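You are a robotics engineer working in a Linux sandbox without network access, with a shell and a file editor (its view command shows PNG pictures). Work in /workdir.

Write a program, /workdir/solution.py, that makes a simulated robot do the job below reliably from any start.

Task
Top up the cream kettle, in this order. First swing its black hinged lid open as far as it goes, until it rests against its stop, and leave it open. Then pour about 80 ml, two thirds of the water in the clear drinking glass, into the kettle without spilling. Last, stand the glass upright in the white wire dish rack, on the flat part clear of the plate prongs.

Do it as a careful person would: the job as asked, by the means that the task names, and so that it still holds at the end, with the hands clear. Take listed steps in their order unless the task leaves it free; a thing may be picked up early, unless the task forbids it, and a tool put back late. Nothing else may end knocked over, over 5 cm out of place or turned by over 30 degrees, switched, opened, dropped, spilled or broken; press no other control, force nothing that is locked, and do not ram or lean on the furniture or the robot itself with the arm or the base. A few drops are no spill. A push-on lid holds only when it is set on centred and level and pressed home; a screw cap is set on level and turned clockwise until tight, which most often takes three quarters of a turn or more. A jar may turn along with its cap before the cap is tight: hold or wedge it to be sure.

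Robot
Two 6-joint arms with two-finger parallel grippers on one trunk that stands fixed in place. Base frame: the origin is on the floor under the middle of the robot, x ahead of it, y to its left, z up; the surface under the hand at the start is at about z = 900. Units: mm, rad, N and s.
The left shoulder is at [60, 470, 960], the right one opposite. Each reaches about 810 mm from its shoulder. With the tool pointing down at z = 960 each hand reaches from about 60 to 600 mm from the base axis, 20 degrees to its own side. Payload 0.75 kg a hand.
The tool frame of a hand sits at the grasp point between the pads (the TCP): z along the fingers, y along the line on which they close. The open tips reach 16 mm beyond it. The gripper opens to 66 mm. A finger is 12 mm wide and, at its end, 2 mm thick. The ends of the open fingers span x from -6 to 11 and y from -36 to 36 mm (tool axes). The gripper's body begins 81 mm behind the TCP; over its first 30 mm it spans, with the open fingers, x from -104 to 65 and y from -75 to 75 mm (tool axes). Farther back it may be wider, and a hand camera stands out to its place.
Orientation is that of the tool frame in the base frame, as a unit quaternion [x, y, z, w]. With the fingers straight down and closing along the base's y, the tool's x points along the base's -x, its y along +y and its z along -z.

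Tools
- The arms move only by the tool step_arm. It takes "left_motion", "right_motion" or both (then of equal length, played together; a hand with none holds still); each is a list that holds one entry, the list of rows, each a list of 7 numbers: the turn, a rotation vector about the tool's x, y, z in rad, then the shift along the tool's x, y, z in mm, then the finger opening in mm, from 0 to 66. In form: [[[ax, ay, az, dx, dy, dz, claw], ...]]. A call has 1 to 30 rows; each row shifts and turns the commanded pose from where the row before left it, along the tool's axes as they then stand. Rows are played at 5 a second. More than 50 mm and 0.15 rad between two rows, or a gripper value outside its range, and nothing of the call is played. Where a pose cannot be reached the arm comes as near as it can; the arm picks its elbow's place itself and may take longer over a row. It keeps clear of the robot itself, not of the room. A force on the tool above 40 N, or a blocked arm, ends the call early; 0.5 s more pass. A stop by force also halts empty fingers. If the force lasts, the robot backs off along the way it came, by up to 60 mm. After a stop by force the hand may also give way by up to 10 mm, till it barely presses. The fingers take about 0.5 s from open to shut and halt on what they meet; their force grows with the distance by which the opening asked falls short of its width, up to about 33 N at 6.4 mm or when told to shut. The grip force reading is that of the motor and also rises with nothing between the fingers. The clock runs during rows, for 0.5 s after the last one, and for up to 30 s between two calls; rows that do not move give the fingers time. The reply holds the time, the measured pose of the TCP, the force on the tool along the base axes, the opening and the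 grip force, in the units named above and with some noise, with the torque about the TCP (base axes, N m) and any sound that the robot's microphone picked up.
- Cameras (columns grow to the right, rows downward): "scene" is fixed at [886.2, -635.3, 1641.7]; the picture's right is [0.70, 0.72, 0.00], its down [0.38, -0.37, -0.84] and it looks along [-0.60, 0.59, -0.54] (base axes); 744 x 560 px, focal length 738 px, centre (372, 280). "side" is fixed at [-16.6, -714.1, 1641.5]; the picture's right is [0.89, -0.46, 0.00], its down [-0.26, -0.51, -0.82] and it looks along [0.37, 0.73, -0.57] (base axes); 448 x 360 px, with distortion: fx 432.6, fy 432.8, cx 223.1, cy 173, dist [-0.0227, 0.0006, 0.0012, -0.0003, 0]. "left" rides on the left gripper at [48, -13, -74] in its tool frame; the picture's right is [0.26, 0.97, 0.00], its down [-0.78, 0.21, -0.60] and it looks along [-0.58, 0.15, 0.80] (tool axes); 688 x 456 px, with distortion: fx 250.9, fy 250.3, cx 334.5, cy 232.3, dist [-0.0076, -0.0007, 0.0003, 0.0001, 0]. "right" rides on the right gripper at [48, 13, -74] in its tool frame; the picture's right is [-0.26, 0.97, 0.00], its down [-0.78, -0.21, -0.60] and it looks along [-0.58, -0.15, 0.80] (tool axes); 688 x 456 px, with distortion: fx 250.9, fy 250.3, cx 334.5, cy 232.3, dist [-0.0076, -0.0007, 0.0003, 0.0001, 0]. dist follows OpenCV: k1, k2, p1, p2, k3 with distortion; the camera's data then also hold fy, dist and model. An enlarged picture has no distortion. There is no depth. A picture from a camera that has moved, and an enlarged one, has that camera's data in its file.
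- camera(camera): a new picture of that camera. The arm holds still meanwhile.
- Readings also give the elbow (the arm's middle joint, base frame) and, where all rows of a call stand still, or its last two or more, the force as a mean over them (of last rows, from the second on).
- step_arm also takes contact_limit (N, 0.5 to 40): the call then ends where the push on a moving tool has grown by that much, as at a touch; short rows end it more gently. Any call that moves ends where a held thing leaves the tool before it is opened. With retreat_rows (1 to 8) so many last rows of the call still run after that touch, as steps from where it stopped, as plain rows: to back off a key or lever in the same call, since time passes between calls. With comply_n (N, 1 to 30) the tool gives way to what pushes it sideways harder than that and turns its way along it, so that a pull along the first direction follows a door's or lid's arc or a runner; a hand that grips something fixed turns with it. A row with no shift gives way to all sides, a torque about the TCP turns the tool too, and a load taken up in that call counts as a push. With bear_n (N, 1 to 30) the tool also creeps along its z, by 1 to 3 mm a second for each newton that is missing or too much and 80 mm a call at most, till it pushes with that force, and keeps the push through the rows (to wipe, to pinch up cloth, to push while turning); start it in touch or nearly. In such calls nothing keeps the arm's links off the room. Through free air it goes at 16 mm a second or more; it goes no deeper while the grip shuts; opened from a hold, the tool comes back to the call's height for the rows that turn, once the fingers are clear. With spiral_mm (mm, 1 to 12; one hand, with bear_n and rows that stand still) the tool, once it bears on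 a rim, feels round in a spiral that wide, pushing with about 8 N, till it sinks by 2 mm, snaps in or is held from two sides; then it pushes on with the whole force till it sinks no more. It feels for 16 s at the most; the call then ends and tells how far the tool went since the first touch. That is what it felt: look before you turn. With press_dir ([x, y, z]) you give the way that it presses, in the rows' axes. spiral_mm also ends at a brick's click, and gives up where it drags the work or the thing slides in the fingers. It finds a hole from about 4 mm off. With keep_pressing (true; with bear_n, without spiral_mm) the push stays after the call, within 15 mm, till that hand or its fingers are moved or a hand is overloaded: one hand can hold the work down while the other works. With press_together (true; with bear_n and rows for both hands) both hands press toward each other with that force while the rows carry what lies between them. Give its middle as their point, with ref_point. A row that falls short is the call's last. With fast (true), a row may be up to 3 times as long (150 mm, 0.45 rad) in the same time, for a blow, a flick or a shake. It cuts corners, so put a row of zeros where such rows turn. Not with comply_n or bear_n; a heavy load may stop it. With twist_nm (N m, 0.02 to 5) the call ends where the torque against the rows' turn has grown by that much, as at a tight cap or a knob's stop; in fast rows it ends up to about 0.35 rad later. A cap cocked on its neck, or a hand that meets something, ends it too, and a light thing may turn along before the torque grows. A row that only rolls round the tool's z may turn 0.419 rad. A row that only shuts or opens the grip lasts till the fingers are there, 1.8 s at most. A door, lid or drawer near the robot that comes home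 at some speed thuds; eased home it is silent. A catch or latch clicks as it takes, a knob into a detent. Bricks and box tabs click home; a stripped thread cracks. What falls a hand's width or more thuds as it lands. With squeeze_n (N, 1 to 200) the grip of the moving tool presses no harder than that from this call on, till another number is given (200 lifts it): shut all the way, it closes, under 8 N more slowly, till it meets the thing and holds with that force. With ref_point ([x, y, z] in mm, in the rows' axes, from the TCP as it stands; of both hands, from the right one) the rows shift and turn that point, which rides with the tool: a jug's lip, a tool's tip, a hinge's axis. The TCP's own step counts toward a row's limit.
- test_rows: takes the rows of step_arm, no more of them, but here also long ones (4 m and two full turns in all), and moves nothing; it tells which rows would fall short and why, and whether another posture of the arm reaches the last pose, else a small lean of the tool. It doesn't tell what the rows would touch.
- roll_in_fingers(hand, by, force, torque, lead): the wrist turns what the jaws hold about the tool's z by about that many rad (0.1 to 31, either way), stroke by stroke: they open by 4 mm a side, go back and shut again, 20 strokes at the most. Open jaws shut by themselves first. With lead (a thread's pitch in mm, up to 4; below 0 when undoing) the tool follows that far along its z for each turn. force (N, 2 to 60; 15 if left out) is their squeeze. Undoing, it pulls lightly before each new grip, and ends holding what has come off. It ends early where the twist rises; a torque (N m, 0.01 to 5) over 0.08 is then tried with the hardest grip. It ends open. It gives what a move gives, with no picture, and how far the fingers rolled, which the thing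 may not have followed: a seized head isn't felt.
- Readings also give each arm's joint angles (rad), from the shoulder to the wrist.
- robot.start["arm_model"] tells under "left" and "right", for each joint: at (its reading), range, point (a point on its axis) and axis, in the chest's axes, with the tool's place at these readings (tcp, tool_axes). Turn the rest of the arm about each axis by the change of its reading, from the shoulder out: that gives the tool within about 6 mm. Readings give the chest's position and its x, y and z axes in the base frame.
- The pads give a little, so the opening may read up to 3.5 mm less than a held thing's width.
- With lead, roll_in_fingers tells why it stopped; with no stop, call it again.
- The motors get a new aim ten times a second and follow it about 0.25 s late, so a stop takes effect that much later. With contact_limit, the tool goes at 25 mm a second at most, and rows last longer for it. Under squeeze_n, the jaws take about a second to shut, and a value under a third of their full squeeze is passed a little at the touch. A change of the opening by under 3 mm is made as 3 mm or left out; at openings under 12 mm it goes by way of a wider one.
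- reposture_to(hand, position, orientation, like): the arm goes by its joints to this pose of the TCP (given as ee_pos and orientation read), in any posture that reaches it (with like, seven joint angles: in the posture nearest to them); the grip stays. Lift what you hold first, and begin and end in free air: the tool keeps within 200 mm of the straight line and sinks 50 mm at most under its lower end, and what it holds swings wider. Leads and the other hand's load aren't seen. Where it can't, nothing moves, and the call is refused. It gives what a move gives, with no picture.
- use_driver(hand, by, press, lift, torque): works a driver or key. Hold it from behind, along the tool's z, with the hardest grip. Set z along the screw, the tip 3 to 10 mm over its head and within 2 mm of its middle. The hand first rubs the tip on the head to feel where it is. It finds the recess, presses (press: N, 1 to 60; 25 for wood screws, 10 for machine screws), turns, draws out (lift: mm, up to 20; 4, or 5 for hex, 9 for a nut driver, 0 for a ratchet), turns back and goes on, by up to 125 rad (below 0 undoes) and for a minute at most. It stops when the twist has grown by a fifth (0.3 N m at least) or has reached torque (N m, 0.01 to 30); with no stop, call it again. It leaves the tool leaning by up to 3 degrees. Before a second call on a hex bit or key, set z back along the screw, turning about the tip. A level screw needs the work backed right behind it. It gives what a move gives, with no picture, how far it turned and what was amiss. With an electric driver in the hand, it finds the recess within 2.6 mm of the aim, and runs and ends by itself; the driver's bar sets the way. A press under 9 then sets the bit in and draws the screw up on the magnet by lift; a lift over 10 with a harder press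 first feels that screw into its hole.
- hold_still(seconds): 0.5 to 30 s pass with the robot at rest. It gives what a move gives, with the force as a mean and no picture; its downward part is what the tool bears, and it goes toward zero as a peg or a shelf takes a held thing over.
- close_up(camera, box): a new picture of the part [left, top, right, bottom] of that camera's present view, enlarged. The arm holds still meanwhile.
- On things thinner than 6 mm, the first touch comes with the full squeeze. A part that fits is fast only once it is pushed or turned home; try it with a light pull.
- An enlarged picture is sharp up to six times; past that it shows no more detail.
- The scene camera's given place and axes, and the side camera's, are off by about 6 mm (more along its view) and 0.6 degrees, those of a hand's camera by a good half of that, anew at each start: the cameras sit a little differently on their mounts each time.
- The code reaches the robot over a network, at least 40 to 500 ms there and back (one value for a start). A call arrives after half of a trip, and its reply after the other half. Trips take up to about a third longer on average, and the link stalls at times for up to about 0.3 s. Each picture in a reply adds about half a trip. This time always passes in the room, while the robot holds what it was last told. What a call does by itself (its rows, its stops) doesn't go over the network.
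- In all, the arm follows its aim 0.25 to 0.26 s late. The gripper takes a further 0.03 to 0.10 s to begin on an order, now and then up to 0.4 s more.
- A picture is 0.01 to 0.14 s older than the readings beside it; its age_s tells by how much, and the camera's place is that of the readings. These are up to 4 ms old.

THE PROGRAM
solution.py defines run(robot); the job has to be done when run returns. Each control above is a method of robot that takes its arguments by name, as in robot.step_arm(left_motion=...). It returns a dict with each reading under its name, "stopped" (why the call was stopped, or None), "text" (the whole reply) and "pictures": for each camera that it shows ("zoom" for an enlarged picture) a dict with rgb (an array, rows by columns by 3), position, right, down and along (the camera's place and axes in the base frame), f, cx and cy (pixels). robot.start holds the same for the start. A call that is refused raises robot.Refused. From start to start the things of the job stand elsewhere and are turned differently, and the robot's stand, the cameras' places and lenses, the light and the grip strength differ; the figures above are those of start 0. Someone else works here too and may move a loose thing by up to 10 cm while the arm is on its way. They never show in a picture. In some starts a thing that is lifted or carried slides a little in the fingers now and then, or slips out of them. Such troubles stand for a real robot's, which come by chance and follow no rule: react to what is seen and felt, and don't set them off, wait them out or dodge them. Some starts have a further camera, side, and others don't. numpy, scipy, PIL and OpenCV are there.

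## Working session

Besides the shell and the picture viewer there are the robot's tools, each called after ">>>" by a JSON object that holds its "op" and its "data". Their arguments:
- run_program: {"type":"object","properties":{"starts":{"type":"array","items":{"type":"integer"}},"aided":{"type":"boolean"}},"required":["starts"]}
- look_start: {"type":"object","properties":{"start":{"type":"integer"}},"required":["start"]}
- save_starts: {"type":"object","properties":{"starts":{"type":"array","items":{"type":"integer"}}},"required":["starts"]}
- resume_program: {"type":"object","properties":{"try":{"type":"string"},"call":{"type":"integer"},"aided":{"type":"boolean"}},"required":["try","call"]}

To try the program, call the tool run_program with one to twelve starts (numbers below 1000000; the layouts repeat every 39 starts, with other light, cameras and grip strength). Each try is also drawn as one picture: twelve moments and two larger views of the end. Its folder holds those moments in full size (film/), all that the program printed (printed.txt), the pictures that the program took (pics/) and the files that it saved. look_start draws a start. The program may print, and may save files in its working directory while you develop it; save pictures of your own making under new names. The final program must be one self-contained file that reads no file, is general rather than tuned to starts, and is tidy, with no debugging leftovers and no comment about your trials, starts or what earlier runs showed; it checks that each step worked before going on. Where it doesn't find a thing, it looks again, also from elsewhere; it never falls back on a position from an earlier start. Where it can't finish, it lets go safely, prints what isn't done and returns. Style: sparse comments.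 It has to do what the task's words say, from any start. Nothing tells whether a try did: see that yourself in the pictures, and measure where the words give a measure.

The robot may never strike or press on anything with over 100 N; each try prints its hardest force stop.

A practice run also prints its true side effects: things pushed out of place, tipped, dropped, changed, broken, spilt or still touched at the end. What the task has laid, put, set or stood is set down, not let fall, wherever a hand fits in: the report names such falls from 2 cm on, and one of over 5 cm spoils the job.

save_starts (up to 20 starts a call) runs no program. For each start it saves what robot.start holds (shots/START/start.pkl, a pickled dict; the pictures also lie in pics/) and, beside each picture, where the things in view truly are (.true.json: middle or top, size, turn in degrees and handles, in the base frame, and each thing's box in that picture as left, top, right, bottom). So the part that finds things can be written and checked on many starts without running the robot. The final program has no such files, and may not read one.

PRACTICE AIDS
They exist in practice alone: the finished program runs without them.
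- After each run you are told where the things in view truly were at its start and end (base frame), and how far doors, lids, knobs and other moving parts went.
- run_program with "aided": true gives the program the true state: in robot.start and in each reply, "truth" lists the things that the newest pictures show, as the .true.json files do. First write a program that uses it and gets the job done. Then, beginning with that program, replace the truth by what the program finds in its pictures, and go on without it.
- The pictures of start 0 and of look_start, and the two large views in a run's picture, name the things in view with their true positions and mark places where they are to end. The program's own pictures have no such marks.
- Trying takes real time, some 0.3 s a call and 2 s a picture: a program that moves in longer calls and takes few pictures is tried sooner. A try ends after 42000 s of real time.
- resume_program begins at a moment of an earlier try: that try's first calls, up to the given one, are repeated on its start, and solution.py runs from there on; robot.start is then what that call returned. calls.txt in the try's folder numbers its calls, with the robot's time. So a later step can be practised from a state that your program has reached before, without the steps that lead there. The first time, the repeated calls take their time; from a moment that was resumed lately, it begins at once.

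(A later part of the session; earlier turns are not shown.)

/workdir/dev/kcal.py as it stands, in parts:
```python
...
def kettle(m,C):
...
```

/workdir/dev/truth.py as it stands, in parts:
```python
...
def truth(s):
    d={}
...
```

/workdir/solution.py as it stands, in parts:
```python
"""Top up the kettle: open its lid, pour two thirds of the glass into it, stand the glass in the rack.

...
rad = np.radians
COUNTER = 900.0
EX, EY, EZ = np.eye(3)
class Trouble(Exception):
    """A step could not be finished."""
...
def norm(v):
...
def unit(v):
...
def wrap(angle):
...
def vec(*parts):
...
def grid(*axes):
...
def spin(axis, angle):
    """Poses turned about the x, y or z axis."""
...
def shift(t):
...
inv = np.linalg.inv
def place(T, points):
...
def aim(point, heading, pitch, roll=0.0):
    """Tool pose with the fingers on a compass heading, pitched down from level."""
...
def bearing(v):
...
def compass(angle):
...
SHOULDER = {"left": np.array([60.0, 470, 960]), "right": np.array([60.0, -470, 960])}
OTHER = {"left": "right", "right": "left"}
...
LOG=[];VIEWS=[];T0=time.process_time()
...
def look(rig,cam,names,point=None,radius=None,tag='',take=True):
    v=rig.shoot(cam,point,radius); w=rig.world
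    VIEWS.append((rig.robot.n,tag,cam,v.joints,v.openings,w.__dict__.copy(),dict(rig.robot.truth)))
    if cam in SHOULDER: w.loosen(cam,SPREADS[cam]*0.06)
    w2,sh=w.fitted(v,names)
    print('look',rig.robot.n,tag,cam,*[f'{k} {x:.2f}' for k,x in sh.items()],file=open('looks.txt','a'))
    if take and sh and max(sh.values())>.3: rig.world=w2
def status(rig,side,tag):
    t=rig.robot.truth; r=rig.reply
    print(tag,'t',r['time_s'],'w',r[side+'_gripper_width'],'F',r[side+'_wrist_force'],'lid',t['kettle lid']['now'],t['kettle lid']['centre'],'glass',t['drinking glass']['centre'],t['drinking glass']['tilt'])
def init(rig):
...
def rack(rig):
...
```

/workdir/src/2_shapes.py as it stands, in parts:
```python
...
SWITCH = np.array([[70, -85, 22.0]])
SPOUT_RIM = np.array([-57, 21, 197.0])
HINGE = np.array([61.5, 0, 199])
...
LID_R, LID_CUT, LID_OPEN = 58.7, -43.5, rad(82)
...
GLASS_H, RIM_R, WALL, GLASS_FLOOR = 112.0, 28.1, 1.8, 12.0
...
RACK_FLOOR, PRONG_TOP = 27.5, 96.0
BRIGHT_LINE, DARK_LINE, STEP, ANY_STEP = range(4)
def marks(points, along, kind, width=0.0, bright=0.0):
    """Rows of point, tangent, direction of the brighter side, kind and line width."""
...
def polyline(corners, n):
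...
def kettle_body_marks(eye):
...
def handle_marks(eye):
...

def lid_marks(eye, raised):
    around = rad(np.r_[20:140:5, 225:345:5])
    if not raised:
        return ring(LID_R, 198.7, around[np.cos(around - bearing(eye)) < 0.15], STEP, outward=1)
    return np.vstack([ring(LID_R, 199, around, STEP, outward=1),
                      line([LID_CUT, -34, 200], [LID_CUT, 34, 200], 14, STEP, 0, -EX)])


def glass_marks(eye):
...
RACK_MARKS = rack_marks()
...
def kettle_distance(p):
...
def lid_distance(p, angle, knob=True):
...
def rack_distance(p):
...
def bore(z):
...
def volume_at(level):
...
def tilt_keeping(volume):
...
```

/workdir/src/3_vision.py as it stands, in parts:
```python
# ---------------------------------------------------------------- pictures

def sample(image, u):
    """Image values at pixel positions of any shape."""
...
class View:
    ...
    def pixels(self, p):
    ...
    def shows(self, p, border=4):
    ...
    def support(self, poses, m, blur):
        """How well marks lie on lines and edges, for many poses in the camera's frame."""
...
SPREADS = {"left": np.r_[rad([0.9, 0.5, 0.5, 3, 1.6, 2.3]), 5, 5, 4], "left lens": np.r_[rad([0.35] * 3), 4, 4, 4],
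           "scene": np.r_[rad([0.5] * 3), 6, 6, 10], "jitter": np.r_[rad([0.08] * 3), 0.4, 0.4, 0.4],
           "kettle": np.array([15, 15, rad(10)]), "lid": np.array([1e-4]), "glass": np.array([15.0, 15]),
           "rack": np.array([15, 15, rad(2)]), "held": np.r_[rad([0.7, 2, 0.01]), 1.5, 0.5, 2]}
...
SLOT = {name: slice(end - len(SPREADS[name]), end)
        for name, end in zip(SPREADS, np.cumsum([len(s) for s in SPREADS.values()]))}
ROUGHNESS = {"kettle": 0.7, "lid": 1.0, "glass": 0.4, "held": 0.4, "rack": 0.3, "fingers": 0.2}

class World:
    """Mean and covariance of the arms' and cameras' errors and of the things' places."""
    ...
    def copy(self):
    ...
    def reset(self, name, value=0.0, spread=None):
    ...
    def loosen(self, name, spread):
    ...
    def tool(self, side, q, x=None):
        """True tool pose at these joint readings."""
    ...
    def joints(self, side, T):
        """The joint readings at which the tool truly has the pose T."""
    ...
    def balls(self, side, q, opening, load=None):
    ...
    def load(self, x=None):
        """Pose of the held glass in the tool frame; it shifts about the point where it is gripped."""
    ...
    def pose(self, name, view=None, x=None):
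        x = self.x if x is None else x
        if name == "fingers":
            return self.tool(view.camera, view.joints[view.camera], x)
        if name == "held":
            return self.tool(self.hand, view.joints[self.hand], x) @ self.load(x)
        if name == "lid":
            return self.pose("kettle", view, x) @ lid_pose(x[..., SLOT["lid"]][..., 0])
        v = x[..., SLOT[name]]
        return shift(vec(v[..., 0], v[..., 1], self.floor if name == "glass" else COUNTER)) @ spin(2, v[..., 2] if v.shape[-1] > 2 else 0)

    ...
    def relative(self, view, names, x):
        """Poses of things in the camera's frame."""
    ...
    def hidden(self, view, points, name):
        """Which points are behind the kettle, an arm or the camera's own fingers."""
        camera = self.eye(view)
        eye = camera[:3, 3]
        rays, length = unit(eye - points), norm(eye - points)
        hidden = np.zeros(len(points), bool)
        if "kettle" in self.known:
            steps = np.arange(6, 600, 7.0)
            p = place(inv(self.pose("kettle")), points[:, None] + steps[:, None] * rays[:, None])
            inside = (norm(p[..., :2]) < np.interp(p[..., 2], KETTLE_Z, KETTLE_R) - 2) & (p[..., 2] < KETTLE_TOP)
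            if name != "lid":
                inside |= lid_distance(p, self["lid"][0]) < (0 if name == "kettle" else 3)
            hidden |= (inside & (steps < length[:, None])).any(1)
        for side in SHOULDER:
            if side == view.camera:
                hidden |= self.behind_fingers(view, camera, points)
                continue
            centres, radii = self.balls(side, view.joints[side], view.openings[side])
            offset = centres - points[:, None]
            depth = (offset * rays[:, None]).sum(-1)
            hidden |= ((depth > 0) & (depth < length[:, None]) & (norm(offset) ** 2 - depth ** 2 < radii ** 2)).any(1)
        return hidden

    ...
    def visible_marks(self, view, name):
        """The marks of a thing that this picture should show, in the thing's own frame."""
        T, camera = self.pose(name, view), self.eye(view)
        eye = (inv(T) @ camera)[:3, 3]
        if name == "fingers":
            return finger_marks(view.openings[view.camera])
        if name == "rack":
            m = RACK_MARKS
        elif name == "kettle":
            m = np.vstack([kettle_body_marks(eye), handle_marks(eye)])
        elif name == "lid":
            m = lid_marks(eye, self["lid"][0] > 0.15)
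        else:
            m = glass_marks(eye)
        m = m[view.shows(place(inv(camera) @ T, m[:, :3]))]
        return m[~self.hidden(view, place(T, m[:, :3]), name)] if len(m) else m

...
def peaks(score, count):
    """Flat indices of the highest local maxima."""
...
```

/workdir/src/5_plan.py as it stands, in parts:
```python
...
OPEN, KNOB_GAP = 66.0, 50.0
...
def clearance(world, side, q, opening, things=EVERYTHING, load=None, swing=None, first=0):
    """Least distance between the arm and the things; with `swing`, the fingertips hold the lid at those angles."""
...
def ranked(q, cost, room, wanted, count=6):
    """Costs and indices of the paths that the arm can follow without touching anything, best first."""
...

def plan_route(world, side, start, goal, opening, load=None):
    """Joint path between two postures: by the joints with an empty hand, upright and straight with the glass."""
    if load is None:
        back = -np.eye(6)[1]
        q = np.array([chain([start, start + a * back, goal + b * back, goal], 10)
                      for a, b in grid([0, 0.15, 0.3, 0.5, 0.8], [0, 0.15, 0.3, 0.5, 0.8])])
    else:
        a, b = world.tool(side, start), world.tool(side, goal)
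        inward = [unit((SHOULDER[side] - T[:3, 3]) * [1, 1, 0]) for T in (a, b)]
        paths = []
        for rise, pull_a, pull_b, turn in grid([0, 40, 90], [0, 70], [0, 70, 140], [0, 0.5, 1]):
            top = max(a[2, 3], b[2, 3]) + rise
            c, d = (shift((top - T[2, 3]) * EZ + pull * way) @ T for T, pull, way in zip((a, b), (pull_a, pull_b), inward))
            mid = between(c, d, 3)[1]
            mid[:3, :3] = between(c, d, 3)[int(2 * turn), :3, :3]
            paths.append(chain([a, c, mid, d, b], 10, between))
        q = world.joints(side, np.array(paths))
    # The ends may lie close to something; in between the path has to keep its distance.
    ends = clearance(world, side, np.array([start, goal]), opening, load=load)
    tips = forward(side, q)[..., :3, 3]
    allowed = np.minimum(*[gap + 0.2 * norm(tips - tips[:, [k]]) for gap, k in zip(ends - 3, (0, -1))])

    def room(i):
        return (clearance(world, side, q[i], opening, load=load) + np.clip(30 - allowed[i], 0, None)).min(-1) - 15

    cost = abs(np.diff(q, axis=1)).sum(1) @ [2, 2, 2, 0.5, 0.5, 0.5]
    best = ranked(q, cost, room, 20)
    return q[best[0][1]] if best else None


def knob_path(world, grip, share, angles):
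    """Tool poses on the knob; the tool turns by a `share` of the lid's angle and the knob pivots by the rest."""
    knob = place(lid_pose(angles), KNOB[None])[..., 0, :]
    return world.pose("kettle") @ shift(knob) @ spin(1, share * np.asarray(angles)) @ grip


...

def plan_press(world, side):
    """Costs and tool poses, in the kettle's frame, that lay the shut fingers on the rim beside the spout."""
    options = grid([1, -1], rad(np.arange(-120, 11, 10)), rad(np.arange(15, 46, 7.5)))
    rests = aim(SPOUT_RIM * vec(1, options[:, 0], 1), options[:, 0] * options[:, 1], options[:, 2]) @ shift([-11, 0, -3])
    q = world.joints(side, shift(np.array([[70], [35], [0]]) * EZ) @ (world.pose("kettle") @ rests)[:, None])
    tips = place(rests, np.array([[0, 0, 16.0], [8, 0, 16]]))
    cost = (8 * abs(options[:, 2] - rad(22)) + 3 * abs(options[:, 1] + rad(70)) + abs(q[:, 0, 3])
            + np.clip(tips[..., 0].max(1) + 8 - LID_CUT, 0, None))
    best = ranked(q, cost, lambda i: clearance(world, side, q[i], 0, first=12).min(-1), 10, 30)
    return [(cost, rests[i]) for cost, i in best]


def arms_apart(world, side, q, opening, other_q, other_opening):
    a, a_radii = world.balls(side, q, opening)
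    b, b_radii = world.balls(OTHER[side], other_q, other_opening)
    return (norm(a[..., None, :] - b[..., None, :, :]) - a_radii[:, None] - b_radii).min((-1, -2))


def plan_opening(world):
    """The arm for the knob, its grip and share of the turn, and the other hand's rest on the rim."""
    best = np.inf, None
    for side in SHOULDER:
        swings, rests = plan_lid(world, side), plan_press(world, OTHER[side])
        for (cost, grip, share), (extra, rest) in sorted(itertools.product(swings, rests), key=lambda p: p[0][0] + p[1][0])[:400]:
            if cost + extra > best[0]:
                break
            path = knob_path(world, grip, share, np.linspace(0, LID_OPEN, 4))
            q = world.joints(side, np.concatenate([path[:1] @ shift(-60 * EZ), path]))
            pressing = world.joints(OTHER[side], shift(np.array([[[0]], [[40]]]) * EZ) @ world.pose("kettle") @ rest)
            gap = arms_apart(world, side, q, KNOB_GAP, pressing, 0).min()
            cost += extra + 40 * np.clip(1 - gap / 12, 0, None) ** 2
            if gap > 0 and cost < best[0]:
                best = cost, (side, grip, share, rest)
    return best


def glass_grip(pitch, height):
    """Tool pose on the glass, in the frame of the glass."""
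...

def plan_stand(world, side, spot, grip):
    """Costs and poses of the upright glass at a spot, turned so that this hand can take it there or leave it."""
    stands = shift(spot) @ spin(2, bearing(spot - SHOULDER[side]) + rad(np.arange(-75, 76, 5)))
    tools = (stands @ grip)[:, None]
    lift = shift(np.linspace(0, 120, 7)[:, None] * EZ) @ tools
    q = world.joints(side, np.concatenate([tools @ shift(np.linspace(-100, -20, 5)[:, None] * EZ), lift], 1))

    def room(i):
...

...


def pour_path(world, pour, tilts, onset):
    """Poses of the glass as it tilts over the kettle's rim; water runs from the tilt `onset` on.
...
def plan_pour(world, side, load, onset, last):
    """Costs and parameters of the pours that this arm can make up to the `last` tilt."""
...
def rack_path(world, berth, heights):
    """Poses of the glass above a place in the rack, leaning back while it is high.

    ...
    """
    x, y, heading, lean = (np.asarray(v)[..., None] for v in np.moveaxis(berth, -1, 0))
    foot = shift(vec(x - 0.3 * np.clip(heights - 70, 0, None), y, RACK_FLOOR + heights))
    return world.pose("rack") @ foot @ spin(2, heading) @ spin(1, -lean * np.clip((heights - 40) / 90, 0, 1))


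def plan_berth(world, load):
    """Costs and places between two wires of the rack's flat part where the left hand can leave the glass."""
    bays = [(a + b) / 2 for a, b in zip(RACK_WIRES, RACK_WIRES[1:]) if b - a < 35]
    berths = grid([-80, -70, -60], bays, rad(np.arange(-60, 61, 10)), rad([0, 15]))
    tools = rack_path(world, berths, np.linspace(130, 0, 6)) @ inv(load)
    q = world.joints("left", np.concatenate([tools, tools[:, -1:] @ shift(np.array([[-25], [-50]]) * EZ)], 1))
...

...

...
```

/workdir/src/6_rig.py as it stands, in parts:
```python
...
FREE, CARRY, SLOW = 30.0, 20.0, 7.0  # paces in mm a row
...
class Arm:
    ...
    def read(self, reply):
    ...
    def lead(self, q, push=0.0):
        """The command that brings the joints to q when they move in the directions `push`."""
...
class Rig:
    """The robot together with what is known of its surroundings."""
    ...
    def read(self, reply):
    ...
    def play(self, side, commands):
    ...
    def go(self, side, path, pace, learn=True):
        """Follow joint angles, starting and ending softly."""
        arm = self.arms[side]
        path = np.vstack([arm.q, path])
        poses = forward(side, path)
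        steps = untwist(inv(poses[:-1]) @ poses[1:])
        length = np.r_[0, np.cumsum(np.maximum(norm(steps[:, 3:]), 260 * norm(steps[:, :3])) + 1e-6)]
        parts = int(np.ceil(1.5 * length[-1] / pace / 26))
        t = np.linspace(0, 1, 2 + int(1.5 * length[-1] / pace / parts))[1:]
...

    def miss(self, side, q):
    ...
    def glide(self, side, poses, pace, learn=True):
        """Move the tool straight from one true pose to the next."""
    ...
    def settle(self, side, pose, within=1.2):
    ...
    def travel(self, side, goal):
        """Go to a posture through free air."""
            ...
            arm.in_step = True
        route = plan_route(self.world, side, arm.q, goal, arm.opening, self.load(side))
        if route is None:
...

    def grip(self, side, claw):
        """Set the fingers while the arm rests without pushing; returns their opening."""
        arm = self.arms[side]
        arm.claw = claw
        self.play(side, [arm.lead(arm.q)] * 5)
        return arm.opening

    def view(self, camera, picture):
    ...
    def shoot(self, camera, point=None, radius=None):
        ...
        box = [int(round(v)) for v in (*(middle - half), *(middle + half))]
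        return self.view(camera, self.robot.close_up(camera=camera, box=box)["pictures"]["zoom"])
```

```bash
cd /workdir && cat > src/4_find.py <<'EOF'
# ---------------------------------------------------------------- finding things

ENOUGH = {"body": 0.4, "kettle": 0.36, "lid": 0.45, "glass": 0.33, "held": 0.25, "rack": 0.35, "fingers": 0.45}


def likely_spots(world, view, name, turn, count):
    """The places on the counter where the picture looks most like the thing."""
    camera = world.eye(view)
    eye, by_hand = camera[:3, 3], view.camera in SHOULDER
    step = {"body": 7, "rack": 5, "glass": 3}[name]
    xs, ys = np.arange(200, 900, step), np.arange(-600, 700, step)
    spots = vec(*grid(xs, ys).T, COUNTER)
    p = place(inv(camera), spots + 100 * EZ)
    seen = view.shows(p, -60 if name == "rack" else 8) & (norm(p) < (800 if by_hand else 1800))
    if name != "rack" and "rack" in world.known:
        seen &= rack_distance(place(inv(world.pose("rack")), spots)) > 5
    if not seen.any():
        return []
    typical = np.array([350 if by_hand else 900, 0, eye[2] - COUNTER])
    if name == "rack":
        m = RACK_MARKS[::3]
    else:
        m = kettle_body_marks(typical)[::2] if name == "body" else glass_marks(typical)[:100:3]
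        turn = bearing(eye - spots[seen])
    score = np.full(len(spots), -1.0)
    blur = round(max(1, 0.45 * step * view.f / np.median(p[seen, 2])), 1)
    score[seen] = view.support(inv(camera) @ shift(spots[seen]) @ spin(2, turn), m, blur)
    return [spots[i] for i in peaks(score.reshape(len(xs), len(ys)), count) if seen[i]]


def located(world, views, name, turn=0.0):
    """A copy of the world with the thing where the pictures together show it best, or None."""
    slot = "kettle" if name == "body" else name
    trials = []
    for view in views:
        found = []
        for spot in likely_spots(world, view, name, turn, 8 if name == "rack" else 4):
            trial = world.copy()
            trial.reset(slot, [*spot[:2], turn][:len(SPREADS[slot])], [40, 40, 0.05][:len(SPREADS[slot])])
            trial, shares = trial.fitted(view, [name], 0)
            found.append((shares.get(name, 0), view, trial))
        trials += sorted(found, key=lambda t: -t[0])[:2]
    best, best_score = None, 0.12
    for share, source, trial in trials:
        score = share - ENOUGH[name]
        for view in views if score > 0 else []:
            if view is not source:
                both, shares = trial.fitted(view, [name])
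                extra = shares.get(name, ENOUGH[name]) - ENOUGH[name]
                score, trial = score + extra, both if extra > 0 else trial
        if score > best_score:
            best, best_score = trial, score
    return best


def best_angle(world, views, slot, angles, names):
    """The value of the kettle's or the lid's angle that suits the pictures best."""
    trial, scores = world.copy(), np.zeros(len(angles))
    for (k, angle), view, name in itertools.product(enumerate(angles), views, names):
        trial[slot][-1] = angle
        m, T = trial.visible_marks(view, name), trial.relative(view, [name], trial.x)
        if len(m):
            blur = np.clip(np.round(4 * view.f / norm(T[0, :3, 3] + 150 * T[0, :3, 2])) / 2, 1.5, 5)
            scores[k] += view.support(T, m, blur)[0] * (len(m) if slot == "kettle" else min(len(m), 20))
    return angles[scores.argmax()]


def water_level(world, view):
    """Height of the water in the standing glass, and how clearly its bluish surface shows there."""
    T = world.relative(view, ["glass"], world.x)[0]
    rgb = np.log(cv2.GaussianBlur(view.rgb.astype(np.float32), (0, 0), max(0.7, 0.4 * view.f / T[2, 3])) + 8)
    blue = (rgb[..., 1] + rgb[..., 2]) / 2 - rgb[..., 0]
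    levels, around = np.arange(GLASS_FLOOR + 3, GLASS_H - 8, 0.25)[:, None], rad(np.arange(0, 360, 4))
    inside, beyond = (sample(blue, view.pixels(place(T, vec(r * np.cos(around), r * np.sin(around), levels))))
                      for r in (bore(levels) - 1.8, bore(levels) + 1.8))
    score = np.tanh((inside - beyond) / 0.06).mean(1)
    return levels[score.argmax(), 0], score.max()


def bare_spots(world, views):
    """Places round the glass where some picture shows nothing but the counter."""
    centre = world.pose("glass")[:3, 3]
    spots = centre + vec(*grid(np.arange(-175, 176, 35), np.arange(-280, 141, 35)).T, 0)
    disc = vec(*grid(np.arange(-51, 52, 3), np.arange(-51, 52, 3)).T, 0)
    disc, bare = disc[norm(disc) < 52], np.zeros(len(spots), bool)
    for view in views:
        camera = inv(world.eye(view))
        smooth = cv2.GaussianBlur(view.log, (0, 0), 1.5)
        near = place(camera, centre + 1.6 * disc)
        if view.shows(near).mean() > 0.5:
            shade = np.median(sample(smooth, view.pixels(near))[view.shows(near)])
            p = place(camera, spots[:, None] + disc)
            slope = sample(np.hypot(*np.gradient(smooth)), view.pixels(p))
            bare |= (view.shows(p) & (slope < 0.025) & (abs(sample(smooth, view.pixels(p)) - shade) < 0.4)).all(1)
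    return [centre, *spots[bare]]


EOF
python - <<'EOF'
p='/workdir/src/2_shapes.py'; s=open(p).read()
s=s.replace('''def lid_marks(eye, raised):''','''def spout_marks():
    edge = polyline(SPOUT, 14)
    along = np.gradient(edge, axis=0)
    return marks(edge, along, STEP, 0, np.cross(along, EZ))


def lid_marks(eye, raised):''')
s=s.replace("SPOUT_RIM = np","SPOUT = np.array([[-45, 35, 197], [-57, 20, 197], [-75, 5, 197], [-75, -5, 197], [-57, -20, 197], [-45, -35, 197.0]])\nSPOUT_RIM = np")
open(p,'w').write(s)
p='/workdir/src/3_vision.py'; s=open(p).read()
s=s.replace('''ROUGHNESS = {"kettle": 0.7,''','''ROUGHNESS = {"body": 0.7, "kettle": 0.7,''')
s=s.replace('''        v = x[..., SLOT[name]]
''','''        v = x[..., SLOT[name if name in SLOT else "kettle"]]
''')
s=s.replace('''(0 if name == "kettle" else 3)''','''(3 if name in ("glass", "held", "rack") else 0)''')
s=s.replace('''        elif name == "kettle":
            m = np.vstack([kettle_body_marks(eye), handle_marks(eye)])
''','''        elif name == "body":
            m = kettle_body_marks(eye)
        elif name == "kettle":
            m = np.vstack([kettle_body_marks(eye), handle_marks(eye)])
        elif name == "ends":
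            m = np.vstack([handle_marks(eye), spout_marks()])
''')
open(p,'w').write(s)

p='/workdir/src/5_plan.py'; s=open(p).read()
s=s.replace('''def plan_route(world, side, start, goal, opening, load=None):
    """Joint path between two postures: by the joints with an empty hand, upright and straight with the glass."""''','''def arms_apart(world, side, q, opening, other_q, other_opening):
    a, a_radii = world.balls(side, q, opening)
    b, b_radii = world.balls(OTHER[side], other_q, other_opening)
    squares = (a * a).sum(-1)[..., None] + (b * b).sum(-1)[..., None, :] - 2 * a @ np.swapaxes(b, -1, -2)
    return (np.sqrt(abs(squares)) - a_radii[:, None] - b_radii).min((-1, -2))


def plan_route(world, side, start, goal, opening, load, other):
    """Joint path between two postures: by the joints with an empty hand, upright and straight with the glass."""''')
s=s.replace('''    ends = clearance(world, side, np.array([start, goal]), opening, load=load)
''','''    def free(q):
        return np.minimum(clearance(world, side, q, opening, load=load), arms_apart(world, side, q, opening, other.q, other.opening))

    ends = free(np.array([start, goal]))
''').replace("return (clearance(world, side, q[i], opening, load=load) + np.clip(30","return (free(q[i]) + np.clip(30")
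s=s.replace('''    # The ends may lie close to something; in between the path has to keep its distance.
    def free(q):
        return np.minimum(clearance(world, side, q, opening, load=load), arms_apart(world, side, q, opening, other.q, other.opening))

''','''
    def free(q):
        return np.minimum(clearance(world, side, q, opening, load=load), arms_apart(world, side, q, opening, other.q, other.opening))

    # The ends may lie close to something; in between the path has to keep its distance.
''')
a=s.index('def arms_apart',s.index('def plan_press')); b=s.index('def plan_opening')
s=s[:a]+s[b:]
s=s.replace('''def knob_path(''','''def plan_lookout(world, side, start, point, distance, pitch, roll):
    """A posture near `start` from which the hand's camera sees a point, past the kettle."""
    options = grid(rad(np.arange(-90, 91, 15)), rad([-12, 0, 12, 24]), rad([-20, 0, 20]), [0.8, 1, 1.25, 1.5])
    tools = aim(point, bearing(point - SHOULDER[side]) + options[:, 0], pitch + options[:, 1], roll + options[:, 2])
    tools = tools @ shift(-distance * options[:, 3:] * EZ)
    q = world.joints(side, tools)[:, None]
    cost = abs(options[:, :3]) @ [1, 6, 3] + 8 * abs(options[:, 3] - 1) + 0.3 * abs(q[:, 0] - start).sum(1)
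    if "kettle" in world.known and norm((point - world.pose("kettle")[:3, 3])[:2]) > 60:
        p = place(inv(world.pose("kettle")), np.linspace(point, place(tools, np.array([[48, 0, -74.0]]))[:, 0], 20))
        cost += np.clip(45 - np.minimum(kettle_distance(p), lid_distance(p, world["lid"][0])).min(0), 0, None)
    best = ranked(q, cost, lambda i: np.minimum(clearance(world, side, q[i, 0], OPEN) - 25, tools[i, 2, 3] - COUNTER - 170), 30)
    return q[best[0][1], 0] if best else None


def knob_path(''')
s=s.replace('''    foot = shift(vec(x - 0.3 * np.clip(heights - 70, 0, None), y, RACK_FLOOR + heights))
''','''    foot = shift(vec(x, y, RACK_FLOOR + heights) - 0.3 * np.clip(heights - 70, 0, None)[..., None] * compass(heading))
''')
s=s.replace('''    berths = grid([-80, -70, -60], bays, rad(np.arange(-60, 61, 10)), rad([0, 15]))
''','''    facing = bearing(world.pose("rack")[:3, 3] - SHOULDER["left"]) - world["rack"][2]
    berths = grid([-80, -70, -60], bays, facing + rad(np.arange(-50, 61, 10)), rad([0, 15]))
''')
s=s.rstrip()+'''


def cheapest(options):
    return min(options, key=lambda option: option[0], default=(np.inf, None))


def grip_options(world, side, purpose):
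    """Costs of the grips with which this arm can pour (`purpose` holds the tilts) or fill the rack."""
    if purpose == "rack":
        grips = [glass_grip(rad(pitch), height) for pitch, height in ((45, 90), (50, 90), (55, 90), (42, 95), (48, 95))]
        costs = [cheapest(plan_berth(world, inv(grip)))[0] for grip in grips]
    else:
        grips = [glass_grip(rad(pitch), height) for pitch, height in ((15, 63), (20, 59), (25, 58), (32, 58))]
        costs = [cheapest(plan_pour(world, side, inv(grip), *purpose))[0] for grip in grips]
    return [(cost, grip) for cost, grip in zip(costs, grips) if cost < np.inf]


def plan_take(world, side, spot, grips):
    """Cost, and the grip and the glass's pose, for the best way to take the glass at a spot."""
    return cheapest((cost + extra, (grip, stand)) for cost, grip in grips for extra, stand in plan_stand(world, side, spot, grip)[:1])


def plan_spot(world, spots, users):
    """Cost and place for the glass that suits all `users`, each an arm with its grips; the first spot is preferred."""
    best = np.inf, None
    for spot in sorted(spots, key=lambda spot: norm(spot - spots[0])):
        cost = 0.01 * norm(spot - spots[0]) + 4 * (spot is not spots[0])
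        for side, grips in users:
            if cost < best[0]:
                cost += plan_take(world, side, spot, grips)[0]
        best = cheapest([best, (cost, spot)])
    return best


'''
open(p,'w').write(s)

p='/workdir/src/6_rig.py'; s=open(p).read()
s=s.replace("arm.opening, self.load(side))","arm.opening, self.load(side), self.arms[OTHER[side]])")
s=s.replace('''    def grip(self, side, claw):
        """Set the fingers while the arm rests without pushing; returns their opening."""
        arm = self.arms[side]
        arm.claw = claw
        self.play(side, [arm.lead(arm.q)] * 5)
        return arm.opening
''','''    def relax(self, side):
        """Stop pushing."""
        self.play(side, [self.arms[side].lead(self.arms[side].q)] * 2)

    def grip(self, side, claw):
        arm = self.arms[side]
        arm.claw = claw
        self.play(side, [arm.command] * 5)
        return arm.opening
''')
s=s.replace('''        arm = self.arms[side]
        if not arm.in_step:
            self.read(self.robot.reposture_to(hand=side, position=arm.position, orientation=arm.orientation, like=arm.angles))
            arm.in_step = True
        route''','''        arm = self.arms[side]
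        if not arm.in_step:
            arm.command = arm.pose
            self.read(self.robot.reposture_to(hand=side, position=arm.position, orientation=arm.orientation, like=arm.angles))
            arm.in_step = True
        route''')
s=s.rstrip()+"\n\n\n"
open(p,'w').write(s)
EOF
cat > src/7_job.py <<'EOF'
# ---------------------------------------------------------------- the job

THINGS = ("rack", "kettle", "lid", "glass", "held", "fingers")
WANTED_ML, WANTED_SHARE = 80.0, 2 / 3
# Where a hand goes to search: x, y toward its own side and z, then heading, pitch and roll in degrees.
SEARCH_POSES = [("left", (250, 330, 1270), (-30, 66, 0)), ("right", (250, 260, 1270), (-55, 62, 0)),
                ("left", (230, 200, 1290), (-40, 75, 20)), ("left", (280, 400, 1260), (10, 75, 0)),
                ("right", (280, 380, 1270), (0, 70, 0))]


class Job(Rig):
    def __init__(self, robot):
        super().__init__(robot)
        self.fixed = [camera for camera in ("scene", "side") if camera in robot.start["pictures"]]
        self.todo = ["open the kettle's lid", "pour the water", "stand the glass in the rack"]
        self.spots = []  # where the glass may be set down

    # ------------------------------------------------------------ looking

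    def observe(self, view, names=THINGS):
        """Take in a picture; returns the things that it shows where they were thought to be."""
        world = self.world
        present = world.known | ({"fingers"} if view.camera in self.arms and view.camera != world.hand else set())
        names = [name for name in names if name in present]
        if view.camera in self.arms:
            world.loosen(view.camera, 0.06 * SPREADS[view.camera])
        while names:
            fitted, shares = world.fitted(view, names)
            names = [name for name in shares if shares[name] > ENOUGH[name]]
            if len(names) == len(shares):
                self.world = fitted
                break
        return names

    def middle(self, name):
        if name == "held":
            return place(self.tool(self.world.hand) @ self.world.load(), 56 * EZ[None])[0]
        return self.world.pose(name)[:3, 3] + {"kettle": 140, "glass": 56, "rack": 60}[name] * EZ

    def close_up(self, camera, name):
        return self.shoot(camera, self.middle(name), {"kettle": 190, "rack": 260}.get(name, 80))

    def look_from(self, side, name, roll=0.0):
        """Bring a hand's camera over a thing; returns the picture, or None if it can't get there."""
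        distance, pitch = (150, 58) if name == "glass" else (240, 42)
        point = self.middle(name)
        q = plan_lookout(self.world, side, self.arms[side].q, point, distance, rad(pitch), roll)
        if q is None:
            return None
        self.travel(side, q)
        return self.shoot(side)

    def still_there(self, name, side):
        """Whether the hand's camera or a fixed one shows the thing at its known place."""
        if name in self.observe(self.shoot(side)):
            return True
        return any(name in self.observe(self.close_up(camera, name)) for camera in self.fixed)

    def search_views(self):
        """Growing lists of pictures of the counter, from ever more places."""
        views = [self.shoot("scene")]
        for side, position, angles in SEARCH_POSES:
            if side != self.world.hand:
                self.park(OTHER[side])
                sign = 1 if side == "left" else -1
                self.travel(side, self.world.joints(side, aim(np.multiply(position, [1, sign, 1]), *rad(angles) * [sign, 1, sign])))
                views = views[:1] + views[1:][-1:] + [self.shoot(side)]
                yield views

    def find(self, *names):
        """Search the counter for things."""
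        missing = list(names)
        self.world.known -= {*names, *(["lid"] if "kettle" in names else [])}
        for views in self.search_views():
            self.observe(views[-1])
            for name in list(missing):
                for turn in rad([0, 180, 90, 270]) if name == "rack" else [0]:
                    world = located(self.world, views, "body" if name == "kettle" else name, turn)
                    if world is not None:
                        self.world = world
                        missing.remove(name)
                        break
            if not missing:
                break
        else:
            raise Trouble("could not find the " + " and the ".join(missing))
        if "kettle" in names:
            self.study_kettle(views[-1:])

    def study_kettle(self, views):
        """Look at the kettle from both sides to tell where its handle is and how its lid stands."""
        for side in self.arms:
            if side != self.world.hand:
                self.park(OTHER[side])
                for roll in (0.5, -0.5):
                    view = self.look_from(side, "kettle", roll)
                    if view is not None:
                        self.world.known.add("body")
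                        self.observe(view, ["rack", "body", "glass", "fingers"])
                        views.append(view)
        views.append(self.close_up("scene", "kettle"))
        self.world["kettle"][2] = best_angle(self.world, views, "kettle", rad(np.arange(0, 360, 5)), ["ends"])
        self.world.loosen("kettle", [0.5, 0.5, 0.06])
        for view in views[::-1]:
            self.observe(view, ["kettle"])
        self.read_lid(views)

    def read_lid(self, views):
        self.world.reset("lid", best_angle(self.world, views, "lid", rad(np.arange(0, 91, 3)), ["lid"]), [0.03])
        for view in views:
            self.observe(view, ["lid"])
        self.world.reset("lid", np.clip(self.world["lid"], 0, LID_OPEN))
        return self.world["lid"][0]

    def inspect_glass(self, side):
        """Look at the glass from above, searching for it if it is gone; returns the views that show it."""
        for _ in range(3):
            if "glass" not in self.world.known:
                self.find("glass")
            self.world.loosen("glass", [2, 2])
            for eye in (side, OTHER[side]):
                self.park(OTHER[eye])
                whole = self.look_from(eye, "glass")
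                if whole is not None:
                    self.observe(whole)
                    views = [self.close_up(camera, "glass") for camera in (eye, "scene")]
                    views = [view for view in views if self.observe(view, ["glass"])]
                    if views:
                        self.spots = bare_spots(self.world, [whole, self.shoot("scene")])
                        self.park(OTHER[side])
                        return views
                    break
            self.world.known.discard("glass")
        raise Trouble("could not get a clear view of the glass")

    def water(self):
        """How much water the standing glass holds."""
        readings = []
        for _ in range(3):
            readings += [water_level(self.world, view) for view in self.inspect_glass("left")]
            level, clarity = max(readings, key=lambda reading: reading[1])
            if clarity > 0.3:
                return volume_at(np.mean([z for z, c in readings if c > 0.6 * clarity and abs(z - level) < 4]))
        raise Trouble("could not see the water in the glass")

    # ------------------------------------------------------------ handling

    def park(self, side):
        arm = self.arms[side]
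        if side != self.world.hand and self.miss(side, arm.home) > 20:
            self.travel(side, arm.home)

    def back_off(self, side, distance):
        self.glide(side, [self.tool(side) @ shift(-distance * EZ)], 2 * SLOW)

    def reach(self, side, pose, within=1.2):
        self.glide(side, [pose], SLOW)
        self.settle(side, pose, within)

    def press_on(self, side, direction, limit):
        """Move in short steps until something stops the tool; returns whether it did."""
        start = self.tool(side)
        gone = 0.0
        for sent in np.arange(4, limit + 1, 4.0):
            self.glide(side, [shift(sent * direction) @ start], SLOW, False)
            before, gone = gone, (self.tool(side) - start)[:3, 3] @ direction
            if gone - before < 1.8 and sent - gone > 4.5:
                return True
        return False

    # ------------------------------------------------------------ the lid

    def open_lid(self):
        for _ in range(5):
            try:
                self.swing_lid()
            except Trouble as trouble:
                print("lid:", trouble)
            if self.lid_is_open():
                return
        raise Trouble("the lid would not stay open")

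    def lid_is_open(self):
        views = []
        for side in ("right", "left"):
            self.park(side)
            self.grip(side, OPEN)
        self.world.known.discard("lid")
        self.world.loosen("kettle", [3, 3, 0.04])
        views = [self.close_up("scene", "kettle"), self.look_from("left", "kettle")]
        views = [view for view in views if view is not None]
        if sum("kettle" in self.observe(view) for view in views):
            self.read_lid(views)
        else:
            self.find("kettle")
        return self.world["lid"][0] > LID_OPEN - rad(7)

    def swing_lid(self):
        """One hand holds the kettle down by its rim while the other takes the knob over."""
        plan = plan_opening(self.world)[1]
        if plan is None:
            raise Trouble("the knob is out of reach")
        side, grip, share, rest = plan
        helper, arm = OTHER[side], self.arms[side]

        def over_rim(height):
            return shift(height * EZ) @ self.world.pose("kettle") @ rest

        def at_knob(angle, back=0):
            return knob_path(self.world, grip, share, angle) @ shift(-back * EZ)

        def check(hand):
            if not self.still_there("kettle", hand):
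                raise Trouble("the kettle is not where it was")

        self.park(side)
        arm.claw, self.arms[helper].claw = KNOB_GAP, 0.0
        self.travel(helper, self.world.joints(helper, over_rim(60)))
        check(helper)
        try:
            self.reach(helper, over_rim(12))
            shut = self.world["lid"][0]
            self.travel(side, self.world.joints(side, at_knob(shut, 90)))
            check(side)
            if not self.press_on(helper, -EZ, 36):
                raise Trouble("the rim was not felt")
            touch = self.arms[helper].command
            self.play(helper, [shift(-depth * EZ) @ touch for depth in (5, 10, 15, 20, 25, 25)])
            self.world.loosen("kettle", [1.5, 1.5, 0.015])
            self.reach(side, at_knob(shut, 35))
            check(side)
            try:
                self.reach(side, at_knob(shut), 2)
                self.relax(side)
                if not 18 < self.grip(side, 0.0) < 27:
                    raise Trouble("the fingers missed the knob")
                self.pull_knob(side, at_knob, shut)
            finally:
                self.relax(side)
                self.grip(side, 38.0)
                self.back_off(side, 60)
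        finally:
            self.relax(helper)
            self.glide(helper, [shift(30 * EZ) @ self.tool(helper)], SLOW)
            self.park(side)

    def pull_knob(self, side, at_knob, shut):
        arm = self.arms[side]

        def swung():
            x, _, z = place(inv(self.world.pose("kettle")) @ self.tool(side), 6 * EZ[None])[0] - HINGE
            return np.arctan2(z, -x)

        def check():
            if arm.opening < 14:
                raise Trouble("the knob slipped out of the fingers")

        start, command = swung(), arm.command
        upward = self.world.pose("kettle")[:3, :3] @ unit([0.2, 0, 1])
        for pull in range(8, 54, 5):
            self.play(side, [shift(pull * upward) @ command] * 2)
            check()
            if swung() - start > rad(4):
                break
        else:
            raise Trouble("the lid's catch does not give")
        self.relax(side)
        angle = shut + swung() - start
        for sent in rad([25, 45, 60, 70, 76, 79, 82, 85, 88, 91, 94]):
            if sent > angle:
                self.glide(side, at_knob(np.linspace(angle, sent, 4)[1:]), SLOW, False)
                check()
                before, angle = angle, shut + swung() - start
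                self.world.reset("lid", min(angle, LID_OPEN))
                if angle > rad(77) and angle - before < rad(1.3):
                    break
        self.world.reset("lid", LID_OPEN)

    # ------------------------------------------------------------ the glass

    def take(self, side, grips):
        """Pick the glass up with the best of these grips."""
        arm, doubted = self.arms[side], None
        for _ in range(6):
            self.inspect_glass(side)
            spot = self.world.pose("glass")[:3, 3]
            plan = plan_take(self.world, side, spot, grips)[1]
            if plan is None:
                raise Trouble(f"the {side} hand can't reach the glass")
            grip, stand = plan

            def at_glass(back):
                return shift(self.world.pose("glass")[:3, 3] - spot) @ stand @ grip @ shift(-back * EZ)

            # Where the low view is no good, a second look from above that finds the glass unmoved has to do.
            trusted = doubted is not None and norm(spot - doubted) < 4
            arm.claw = OPEN
            self.travel(side, self.world.joints(side, at_glass(100)))
            for back in (50, 0):
                if not self.still_there("glass", side) and not trusted:
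                    doubted = spot
                    break
                self.reach(side, at_glass(back), 1.2 if back else 2)
            else:
                self.relax(side)
                if 50 < self.grip(side, 0.0) < 62 and self.lift(side, grip):
                    return
                self.drop_hold(side)
            self.glide(side, [at_glass(100)], 2 * SLOW)
        raise Trouble("could not pick up the glass")

    def lift(self, side, grip):
        world = self.world
        world.hand, world.grip, self.arms[side].payload = side, inv(grip), 0.25
        world.reset("held")
        world.known.discard("glass")
        try:
            self.glide(side, [shift(35 * EZ) @ self.tool(side)], SLOW)
        except Trouble as trouble:
            print("lift:", trouble)
        return self.grip(side, 0.0) > 45

    def drop_hold(self, side, floor=COUNTER):
        """Open the fingers; the glass is taken to stand below where it was held."""
        world, arm = self.world, self.arms[side]
        if world.hand == side:
            world.reset("glass", self.middle("held")[:2], [2, 2])
            world.known.discard("held")
            world.hand, world.grip, world.floor, arm.payload = None, None, floor, 0.0
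        self.relax(side)
        self.grip(side, OPEN)

    def check_hold(self, side):
        """See how the glass now lies in the fingers."""
        if self.arms[side].opening < 45:
            raise Trouble("the glass slipped out of the fingers")
        self.world.loosen("held", SPREADS["held"])
        self.observe(self.shoot(side))
        self.observe(self.close_up("scene", "held"), ["held"])

    def stand_glass(self, side, path, floor):
        """Lower the glass along poses of it, the last of which is just above the floor, and let go of it."""
        self.travel(side, self.world.joints(side, path()[0] @ inv(self.world.load())))
        self.check_hold(side)
        self.glide(side, path() @ inv(self.world.load()), 1.5 * SLOW)
        self.check_hold(side)
        self.settle(side, path()[-1] @ inv(self.world.load()))
        if not self.press_on(side, -EZ, 40):
            raise Trouble("the glass found nothing to stand on")
        self.drop_hold(side, floor)
        self.back_off(side, 95 if floor == COUNTER else 55)

    def set_down(self, side, next_user=()):
        """Stand the glass on the counter, where the next hand can take it."""
        grips = [(0, self.world.nominal())]
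        spot = plan_spot(self.world, self.spots, [(side, grips), *next_user])[1]
        if spot is None:
            spot = plan_spot(self.world, self.spots, [(side, grips)])[1]
        if spot is None:
            raise Trouble("no place to stand the glass")
        stand = plan_take(self.world, side, spot, grips)[1][1]
        self.stand_glass(side, lambda: shift(np.array([[45], [10]]) * EZ) @ stand, COUNTER)

    def fetch(self, purpose, sides):
        """Pick the glass up with the hand that suits the purpose best, passing it on if that hand can't reach it."""
        world, spot = self.world, self.world.pose("glass")[:3, 3]
        grips = {side: grip_options(world, side, purpose) for side in sides}
        cost, side, relay = cheapest([(plan_take(world, side, spot, grips[side])[0] + 3 * (side == "right"), side, None) for side in sides])
        for user in sides:
            if grips[user] and cheapest(grips[user])[0] + 20 < cost:
                for mover in SHOULDER:
                    extra, plan = plan_take(world, mover, spot, CARRY_GRIPS)
                    if plan is not None:
                        users = [(mover, [(0, plan[0])]), (user, grips[user])]
                        total = 10 + 0.5 * extra + plan_spot(world, self.spots, users)[0]
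                        cost, side, relay = cheapest([(cost, side, relay), (total, user, users[0])])
        if cost == np.inf:
            raise Trouble("no arm can bring the glass there")
        if relay is not None:
            self.take(*relay)
            self.set_down(relay[0], [(side, grips[side])])
        self.take(side, grips[side])
        return side

    def top_up(self):
        full = left = self.water()
        keep = aim_for = full - (WANTED_ML + WANTED_SHARE * full) / 2
        for _ in range(4):
            tilts = tilt_keeping(left), tilt_keeping(aim_for)
            side = self.fetch(tilts, list(SHOULDER))
            self.pour(side, *tilts)
            self.set_down(side, [("left", grip_options(self.world, "left", "rack"))])
            left = self.water()
            print(f"poured {full - left:.0f} of {full:.0f} ml")
            if left < keep + 8:
                return
            aim_for -= 0.6 * min(left - keep, 15)
        raise Trouble("too little water would run out")

    def pour(self, side, onset, last):
        pour = cheapest(plan_pour(self.world, side, self.world.load(), onset, last))[1]
        if pour is None:
            raise Trouble("no way to tilt the glass over the kettle")

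        def tools(*tilts):
            return pour_path(self.world, pour, np.array(tilts, float), onset) @ inv(self.world.load())

        def tilt(start, end, pace):
            self.glide(side, tools(*np.linspace(start, end, 8)[1:]), pace)

        def check():
            self.check_hold(side)
            if not self.still_there("kettle", side):
                raise Trouble("the kettle is not where it was")

        ready = onset - rad(12)
        self.travel(side, self.world.joints(side, tools(0)[0]))
        check()
        tilt(0, ready, CARRY)
        try:
            check()
            self.settle(side, tools(ready)[0], 2.5)
            tilt(ready, last - rad(2), 5)
            self.check_hold(side)
            self.settle(side, tools(last)[0], 1.5)
            self.read(self.robot.hold_still(seconds=3))
        finally:
            now = np.arccos((self.tool(side) @ self.world.load())[2, 2])
            tilt(now, 0, CARRY)

    def rack_glass(self):
        self.fetch("rack", ["left"])
        berth = cheapest(plan_berth(self.world, self.world.load()))[1]
        if berth is None:
            raise Trouble("no way into the rack")
        self.stand_glass("left", lambda: rack_path(self.world, berth, np.array([130, 100, 70, 40, 10.0])), COUNTER + RACK_FLOOR)
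        self.world.loosen("glass", [3, 3])
        seen = self.still_there("glass", "left")
        self.park("left")
        if not seen:
            raise Trouble("the glass is not seen standing in the rack")

    def work(self):
        for side in self.arms:
            self.observe(self.view(side, self.robot.start["pictures"][side]), ["fingers"])
        self.find("rack", "kettle", "glass")
        for step in (self.open_lid, self.top_up, self.rack_glass):
            step()
            self.todo.pop(0)


def run(robot):
    job = Job(robot)
    try:
        job.work()
    except (Trouble, robot.Refused) as trouble:
        print("Stopped:", trouble)
        print("Not done:", "; ".join(job.todo))
EOF
python - <<'EOF'
p='/workdir/src/5_plan.py'; s=open(p).read()
s=s.replace('''def plan_stand(''','''CARRY_GRIPS = [(0, glass_grip(rad(pitch), height)) for pitch, height in ((25, 58), (38, 75), (50, 90))]


def plan_stand(''')
open(p,'w').write(s)
p='/workdir/src/7_job.py'; s=open(p).read()
s=s.replace("self.world.nominal()","inv(self.world.load())")
open(p,'w').write(s)
EOF
cat > dev/spy.py <<'EOF'


# ---- development logging
import pickle,time,traceback
np.set_printoptions(precision=1,suppress=True,linewidth=200)
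VIEWS=[];LOG=[];OUT=open('log.txt','w')
class Spy:
    def __init__(s,robot): s.r=robot; s.start=robot.start; s.Refused=robot.Refused; s.truth={t['name']:t for t in robot.start.get('truth') or []}; s.n=0; s.calls=0; s.t=0
    def __getattr__(s,k):
        def f(**kw):
            r=getattr(s.r,k)(**kw); s.truth.update({t['name']:t for t in r.get('truth') or []}); s.calls+=1; s.t=r.get('time_s',s.t)
            if k in('camera','close_up'): s.n+=1
            elif r['stopped'] or 'short' in r['text']: log('REPLY',r['stopped'],r['text'][:400].replace('\n',' | '))
            return r
        return f
SPY=None
def log(*a): print(f'[{SPY.calls:3d} {SPY.t:4.0f}]',*[f'{x:.2f}' if isinstance(x,float) else x for x in a],file=OUT,flush=True)
def state(job):
    t=SPY.truth; w=job.world; o=[]
    if 'kettle' in t and 'kettle lid' in t:
        k=t['kettle']; a=rad(k['yaw']); o+=['K',(w['kettle'][:2]-(np.array(k['centre'][:2])-31*np.array([np.cos(a),np.sin(a)]))).round(),round(np.degrees(wrap(w['kettle'][2]-a))),'lid',t['kettle lid']['now'],round(np.degrees(w['lid'][0]))]
    if 'drinking glass' in t:
        g=t['drinking glass']
        if w.hand: G=job.tool(w.hand)@w.load(); o+=['H',job.middle('held')-g['centre'],'tilt',g['tilt'],round(np.degrees(np.arccos(G[2,2])),1),np.degrees(w['held'][:2]),w['held'][3:]]
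        else: o+=['G',w['glass']-g['centre'][:2],g['centre'],g['tilt']]
    return o
def traced(owner,name,show=lambda r:r):
    f=getattr(owner,name) if owner else globals()[name]
    def g(*a,**k):
        t=time.process_time()
        try: r=f(*a,**k)
        except Trouble as e: log(name,'TROUBLE',e); raise
        log(name,*[x for x in a if isinstance(x,(str,int,float))],'->',show(r),f'cpu {time.process_time()-t:.0f}',*(state(a[0]) if owner and name not in('observe',) else [])); return r
    if owner: setattr(owner,name,g)
    else: globals()[name]=g
for n in 'find study_kettle read_lid lid_is_open swing_lid pull_knob press_on water take lift drop_hold check_hold set_down fetch pour rack_glass grip'.split(): traced(Job,n)
traced(None,'water_level',lambda r:np.round(r,2).tolist()); traced(None,'bare_spots',len); traced(None,'located',lambda r:r is not None); traced(None,'plan_spot'); traced(None,'plan_opening',lambda r:(round(r[0]),r[1] and r[1][0],r[1] and r[1][2]))
traced(None,'grip_options',lambda r:[round(c) for c,_ in r])
_shoot=Rig.shoot
def shoot(self,*a):
    v=_shoot(self,*a); v.n=SPY.n; v.zoom=len(a)>1; return v
Rig.shoot=shoot
_obs=Job.observe; _fit=World.fitted
def observe(self,view,names=THINGS):
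    before=self.world.copy().__dict__; got=[]
    def fitted(w,*a):
        r=_fit(w,*a); got.append(r[1]); return r
    World.fitted=fitted
    try: r=_obs(self,view,names)
    finally: World.fitted=_fit
    n=getattr(view,'n',0); tag=traceback.extract_stack()[-2].name
    if n: VIEWS.append((n,tag,view.camera,view.joints,view.openings,before,dict(SPY.truth)))
    log('  see',n,view.camera+'*'*getattr(view,'zoom',0),tag,*[f'{k} {x:.2f}'+('' if k in r else '!') for k,x in (got[0] if got else {}).items()]); return r
Job.observe=observe
_run=run
def run(robot):
    global SPY
    SPY=Spy(robot); t=time.process_time()
    try: _run(SPY)
    finally: pickle.dump((LOG,VIEWS),open('log.pkl','wb')); log('cpu',time.process_time()-t)
EOF
cat src/*.py dev/spy.py > solution.py && python -c "import solution" && rm -f log.txt
```

```text
(no output)
```

>>> {"op": "run_program", "data": {"starts": [0], "aided": true}}

```text
start 0: the program ran to its end; ended at 379 s after 166 calls; force stops 0; side effects: none; picture: runs/011_start0/film.png
truly, at the start (base frame, mm): kettle lid middle [340.0, -34.0, 1099.0], turned to -0.0 degrees (shut 0.0, open 82.0); drinking glass middle [456.0, 257.0, 956.0], turned 162.0 degrees; kettle middle [342.0, -62.0, 998.0], turned -84.0 degrees; rack top [595.0, 210.0, 928.0], turned -90.0 degrees; sponge middle [450.0, 505.0, 916.0]; mug middle [565.0, -425.0, 947.0], turned -130.0 degrees; steel scourer middle [563.0, 506.0, 915.0]; dishwasher tablet middle [567.0, -532.0, 911.0], turned -86.0 degrees; dishwasher tablet middle [570.0, -570.0, 911.0], turned -83.0 degrees; tablet dish middle [570.0, -570.0, 917.0], turned -86.0 degrees; dishwasher tablet middle [573.0, -608.0, 911.0], turned -80.0 degrees; washing-up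 liquid middle [665.0, 505.0, 1012.0], turned -15.0 degrees; top kitchen unit drawer middle [484.0, -353.0, 772.0], slid to 0.0 (shut 0.0, open 460.0); kettle switch middle [249.0, -96.0, 922.0], turned to -0.0 degrees (shut 0.0, open 14.0); dishwasher program dial middle [255.0, 240.0, 777.0], turned to 0.0 degrees (shut 0.0, open 240.0)
truly, at the end (base frame, mm): kettle lid middle [341.0, -89.0, 1156.0], turned to 81.9 degrees (shut 0.0, open 82.0); drinking glass middle [619.0, 219.0, 984.0], turned 128.0 degrees; kettle middle [339.0, -68.0, 998.0], turned -85.0 degrees; rack top [595.0, 210.0, 928.0], turned -90.0 degrees; sponge middle [450.0, 505.0, 916.0]; steel scourer middle [563.0, 506.0, 915.0]; mug middle [565.0, -425.0, 947.0], turned -130.0 degrees; dishwasher tablet middle [567.0, -532.0, 911.0], turned -86.0 degrees; dishwasher tablet middle [570.0, -570.0, 911.0], turned -83.0 degrees; tablet dish middle [570.0, -570.0, 917.0], turned -86.0 degrees; dishwasher tablet middle [573.0, -608.0, 911.0], turned -80.0 degrees; washing-up liquid middle [665.0, 505.0, 1012.0], turned -15.0 degrees; kettle switch middle [245.0, -99.0, 922.0], turned to 0.0 degrees (shut 0.0, open 14.0); dishwasher program dial middle [255.0, 240.0, 777.0], turned to 0.0 degrees (shut 0.0, open 240.0)
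truly, parts that move: kettle lid turns from 0 (shut) to 82 (open) degrees: -0 at the start, -0 to 82 on the way, 81.9 at the end; top kitchen unit drawer slides from 0 (shut) to 460 (open) mm: 0 at the start, 0 to 0 on the way, 0 at the end; kettle switch turns from 0 (shut) to 14 (open) degrees: -0 at the start, -0 to -0 on the way, 0 at the end; dishwasher program dial turns from 0 (shut) to 240 (open) degrees: 0 at the start, 0 to 0 on the way, 0 at the end
poured 73 of 121 ml
```

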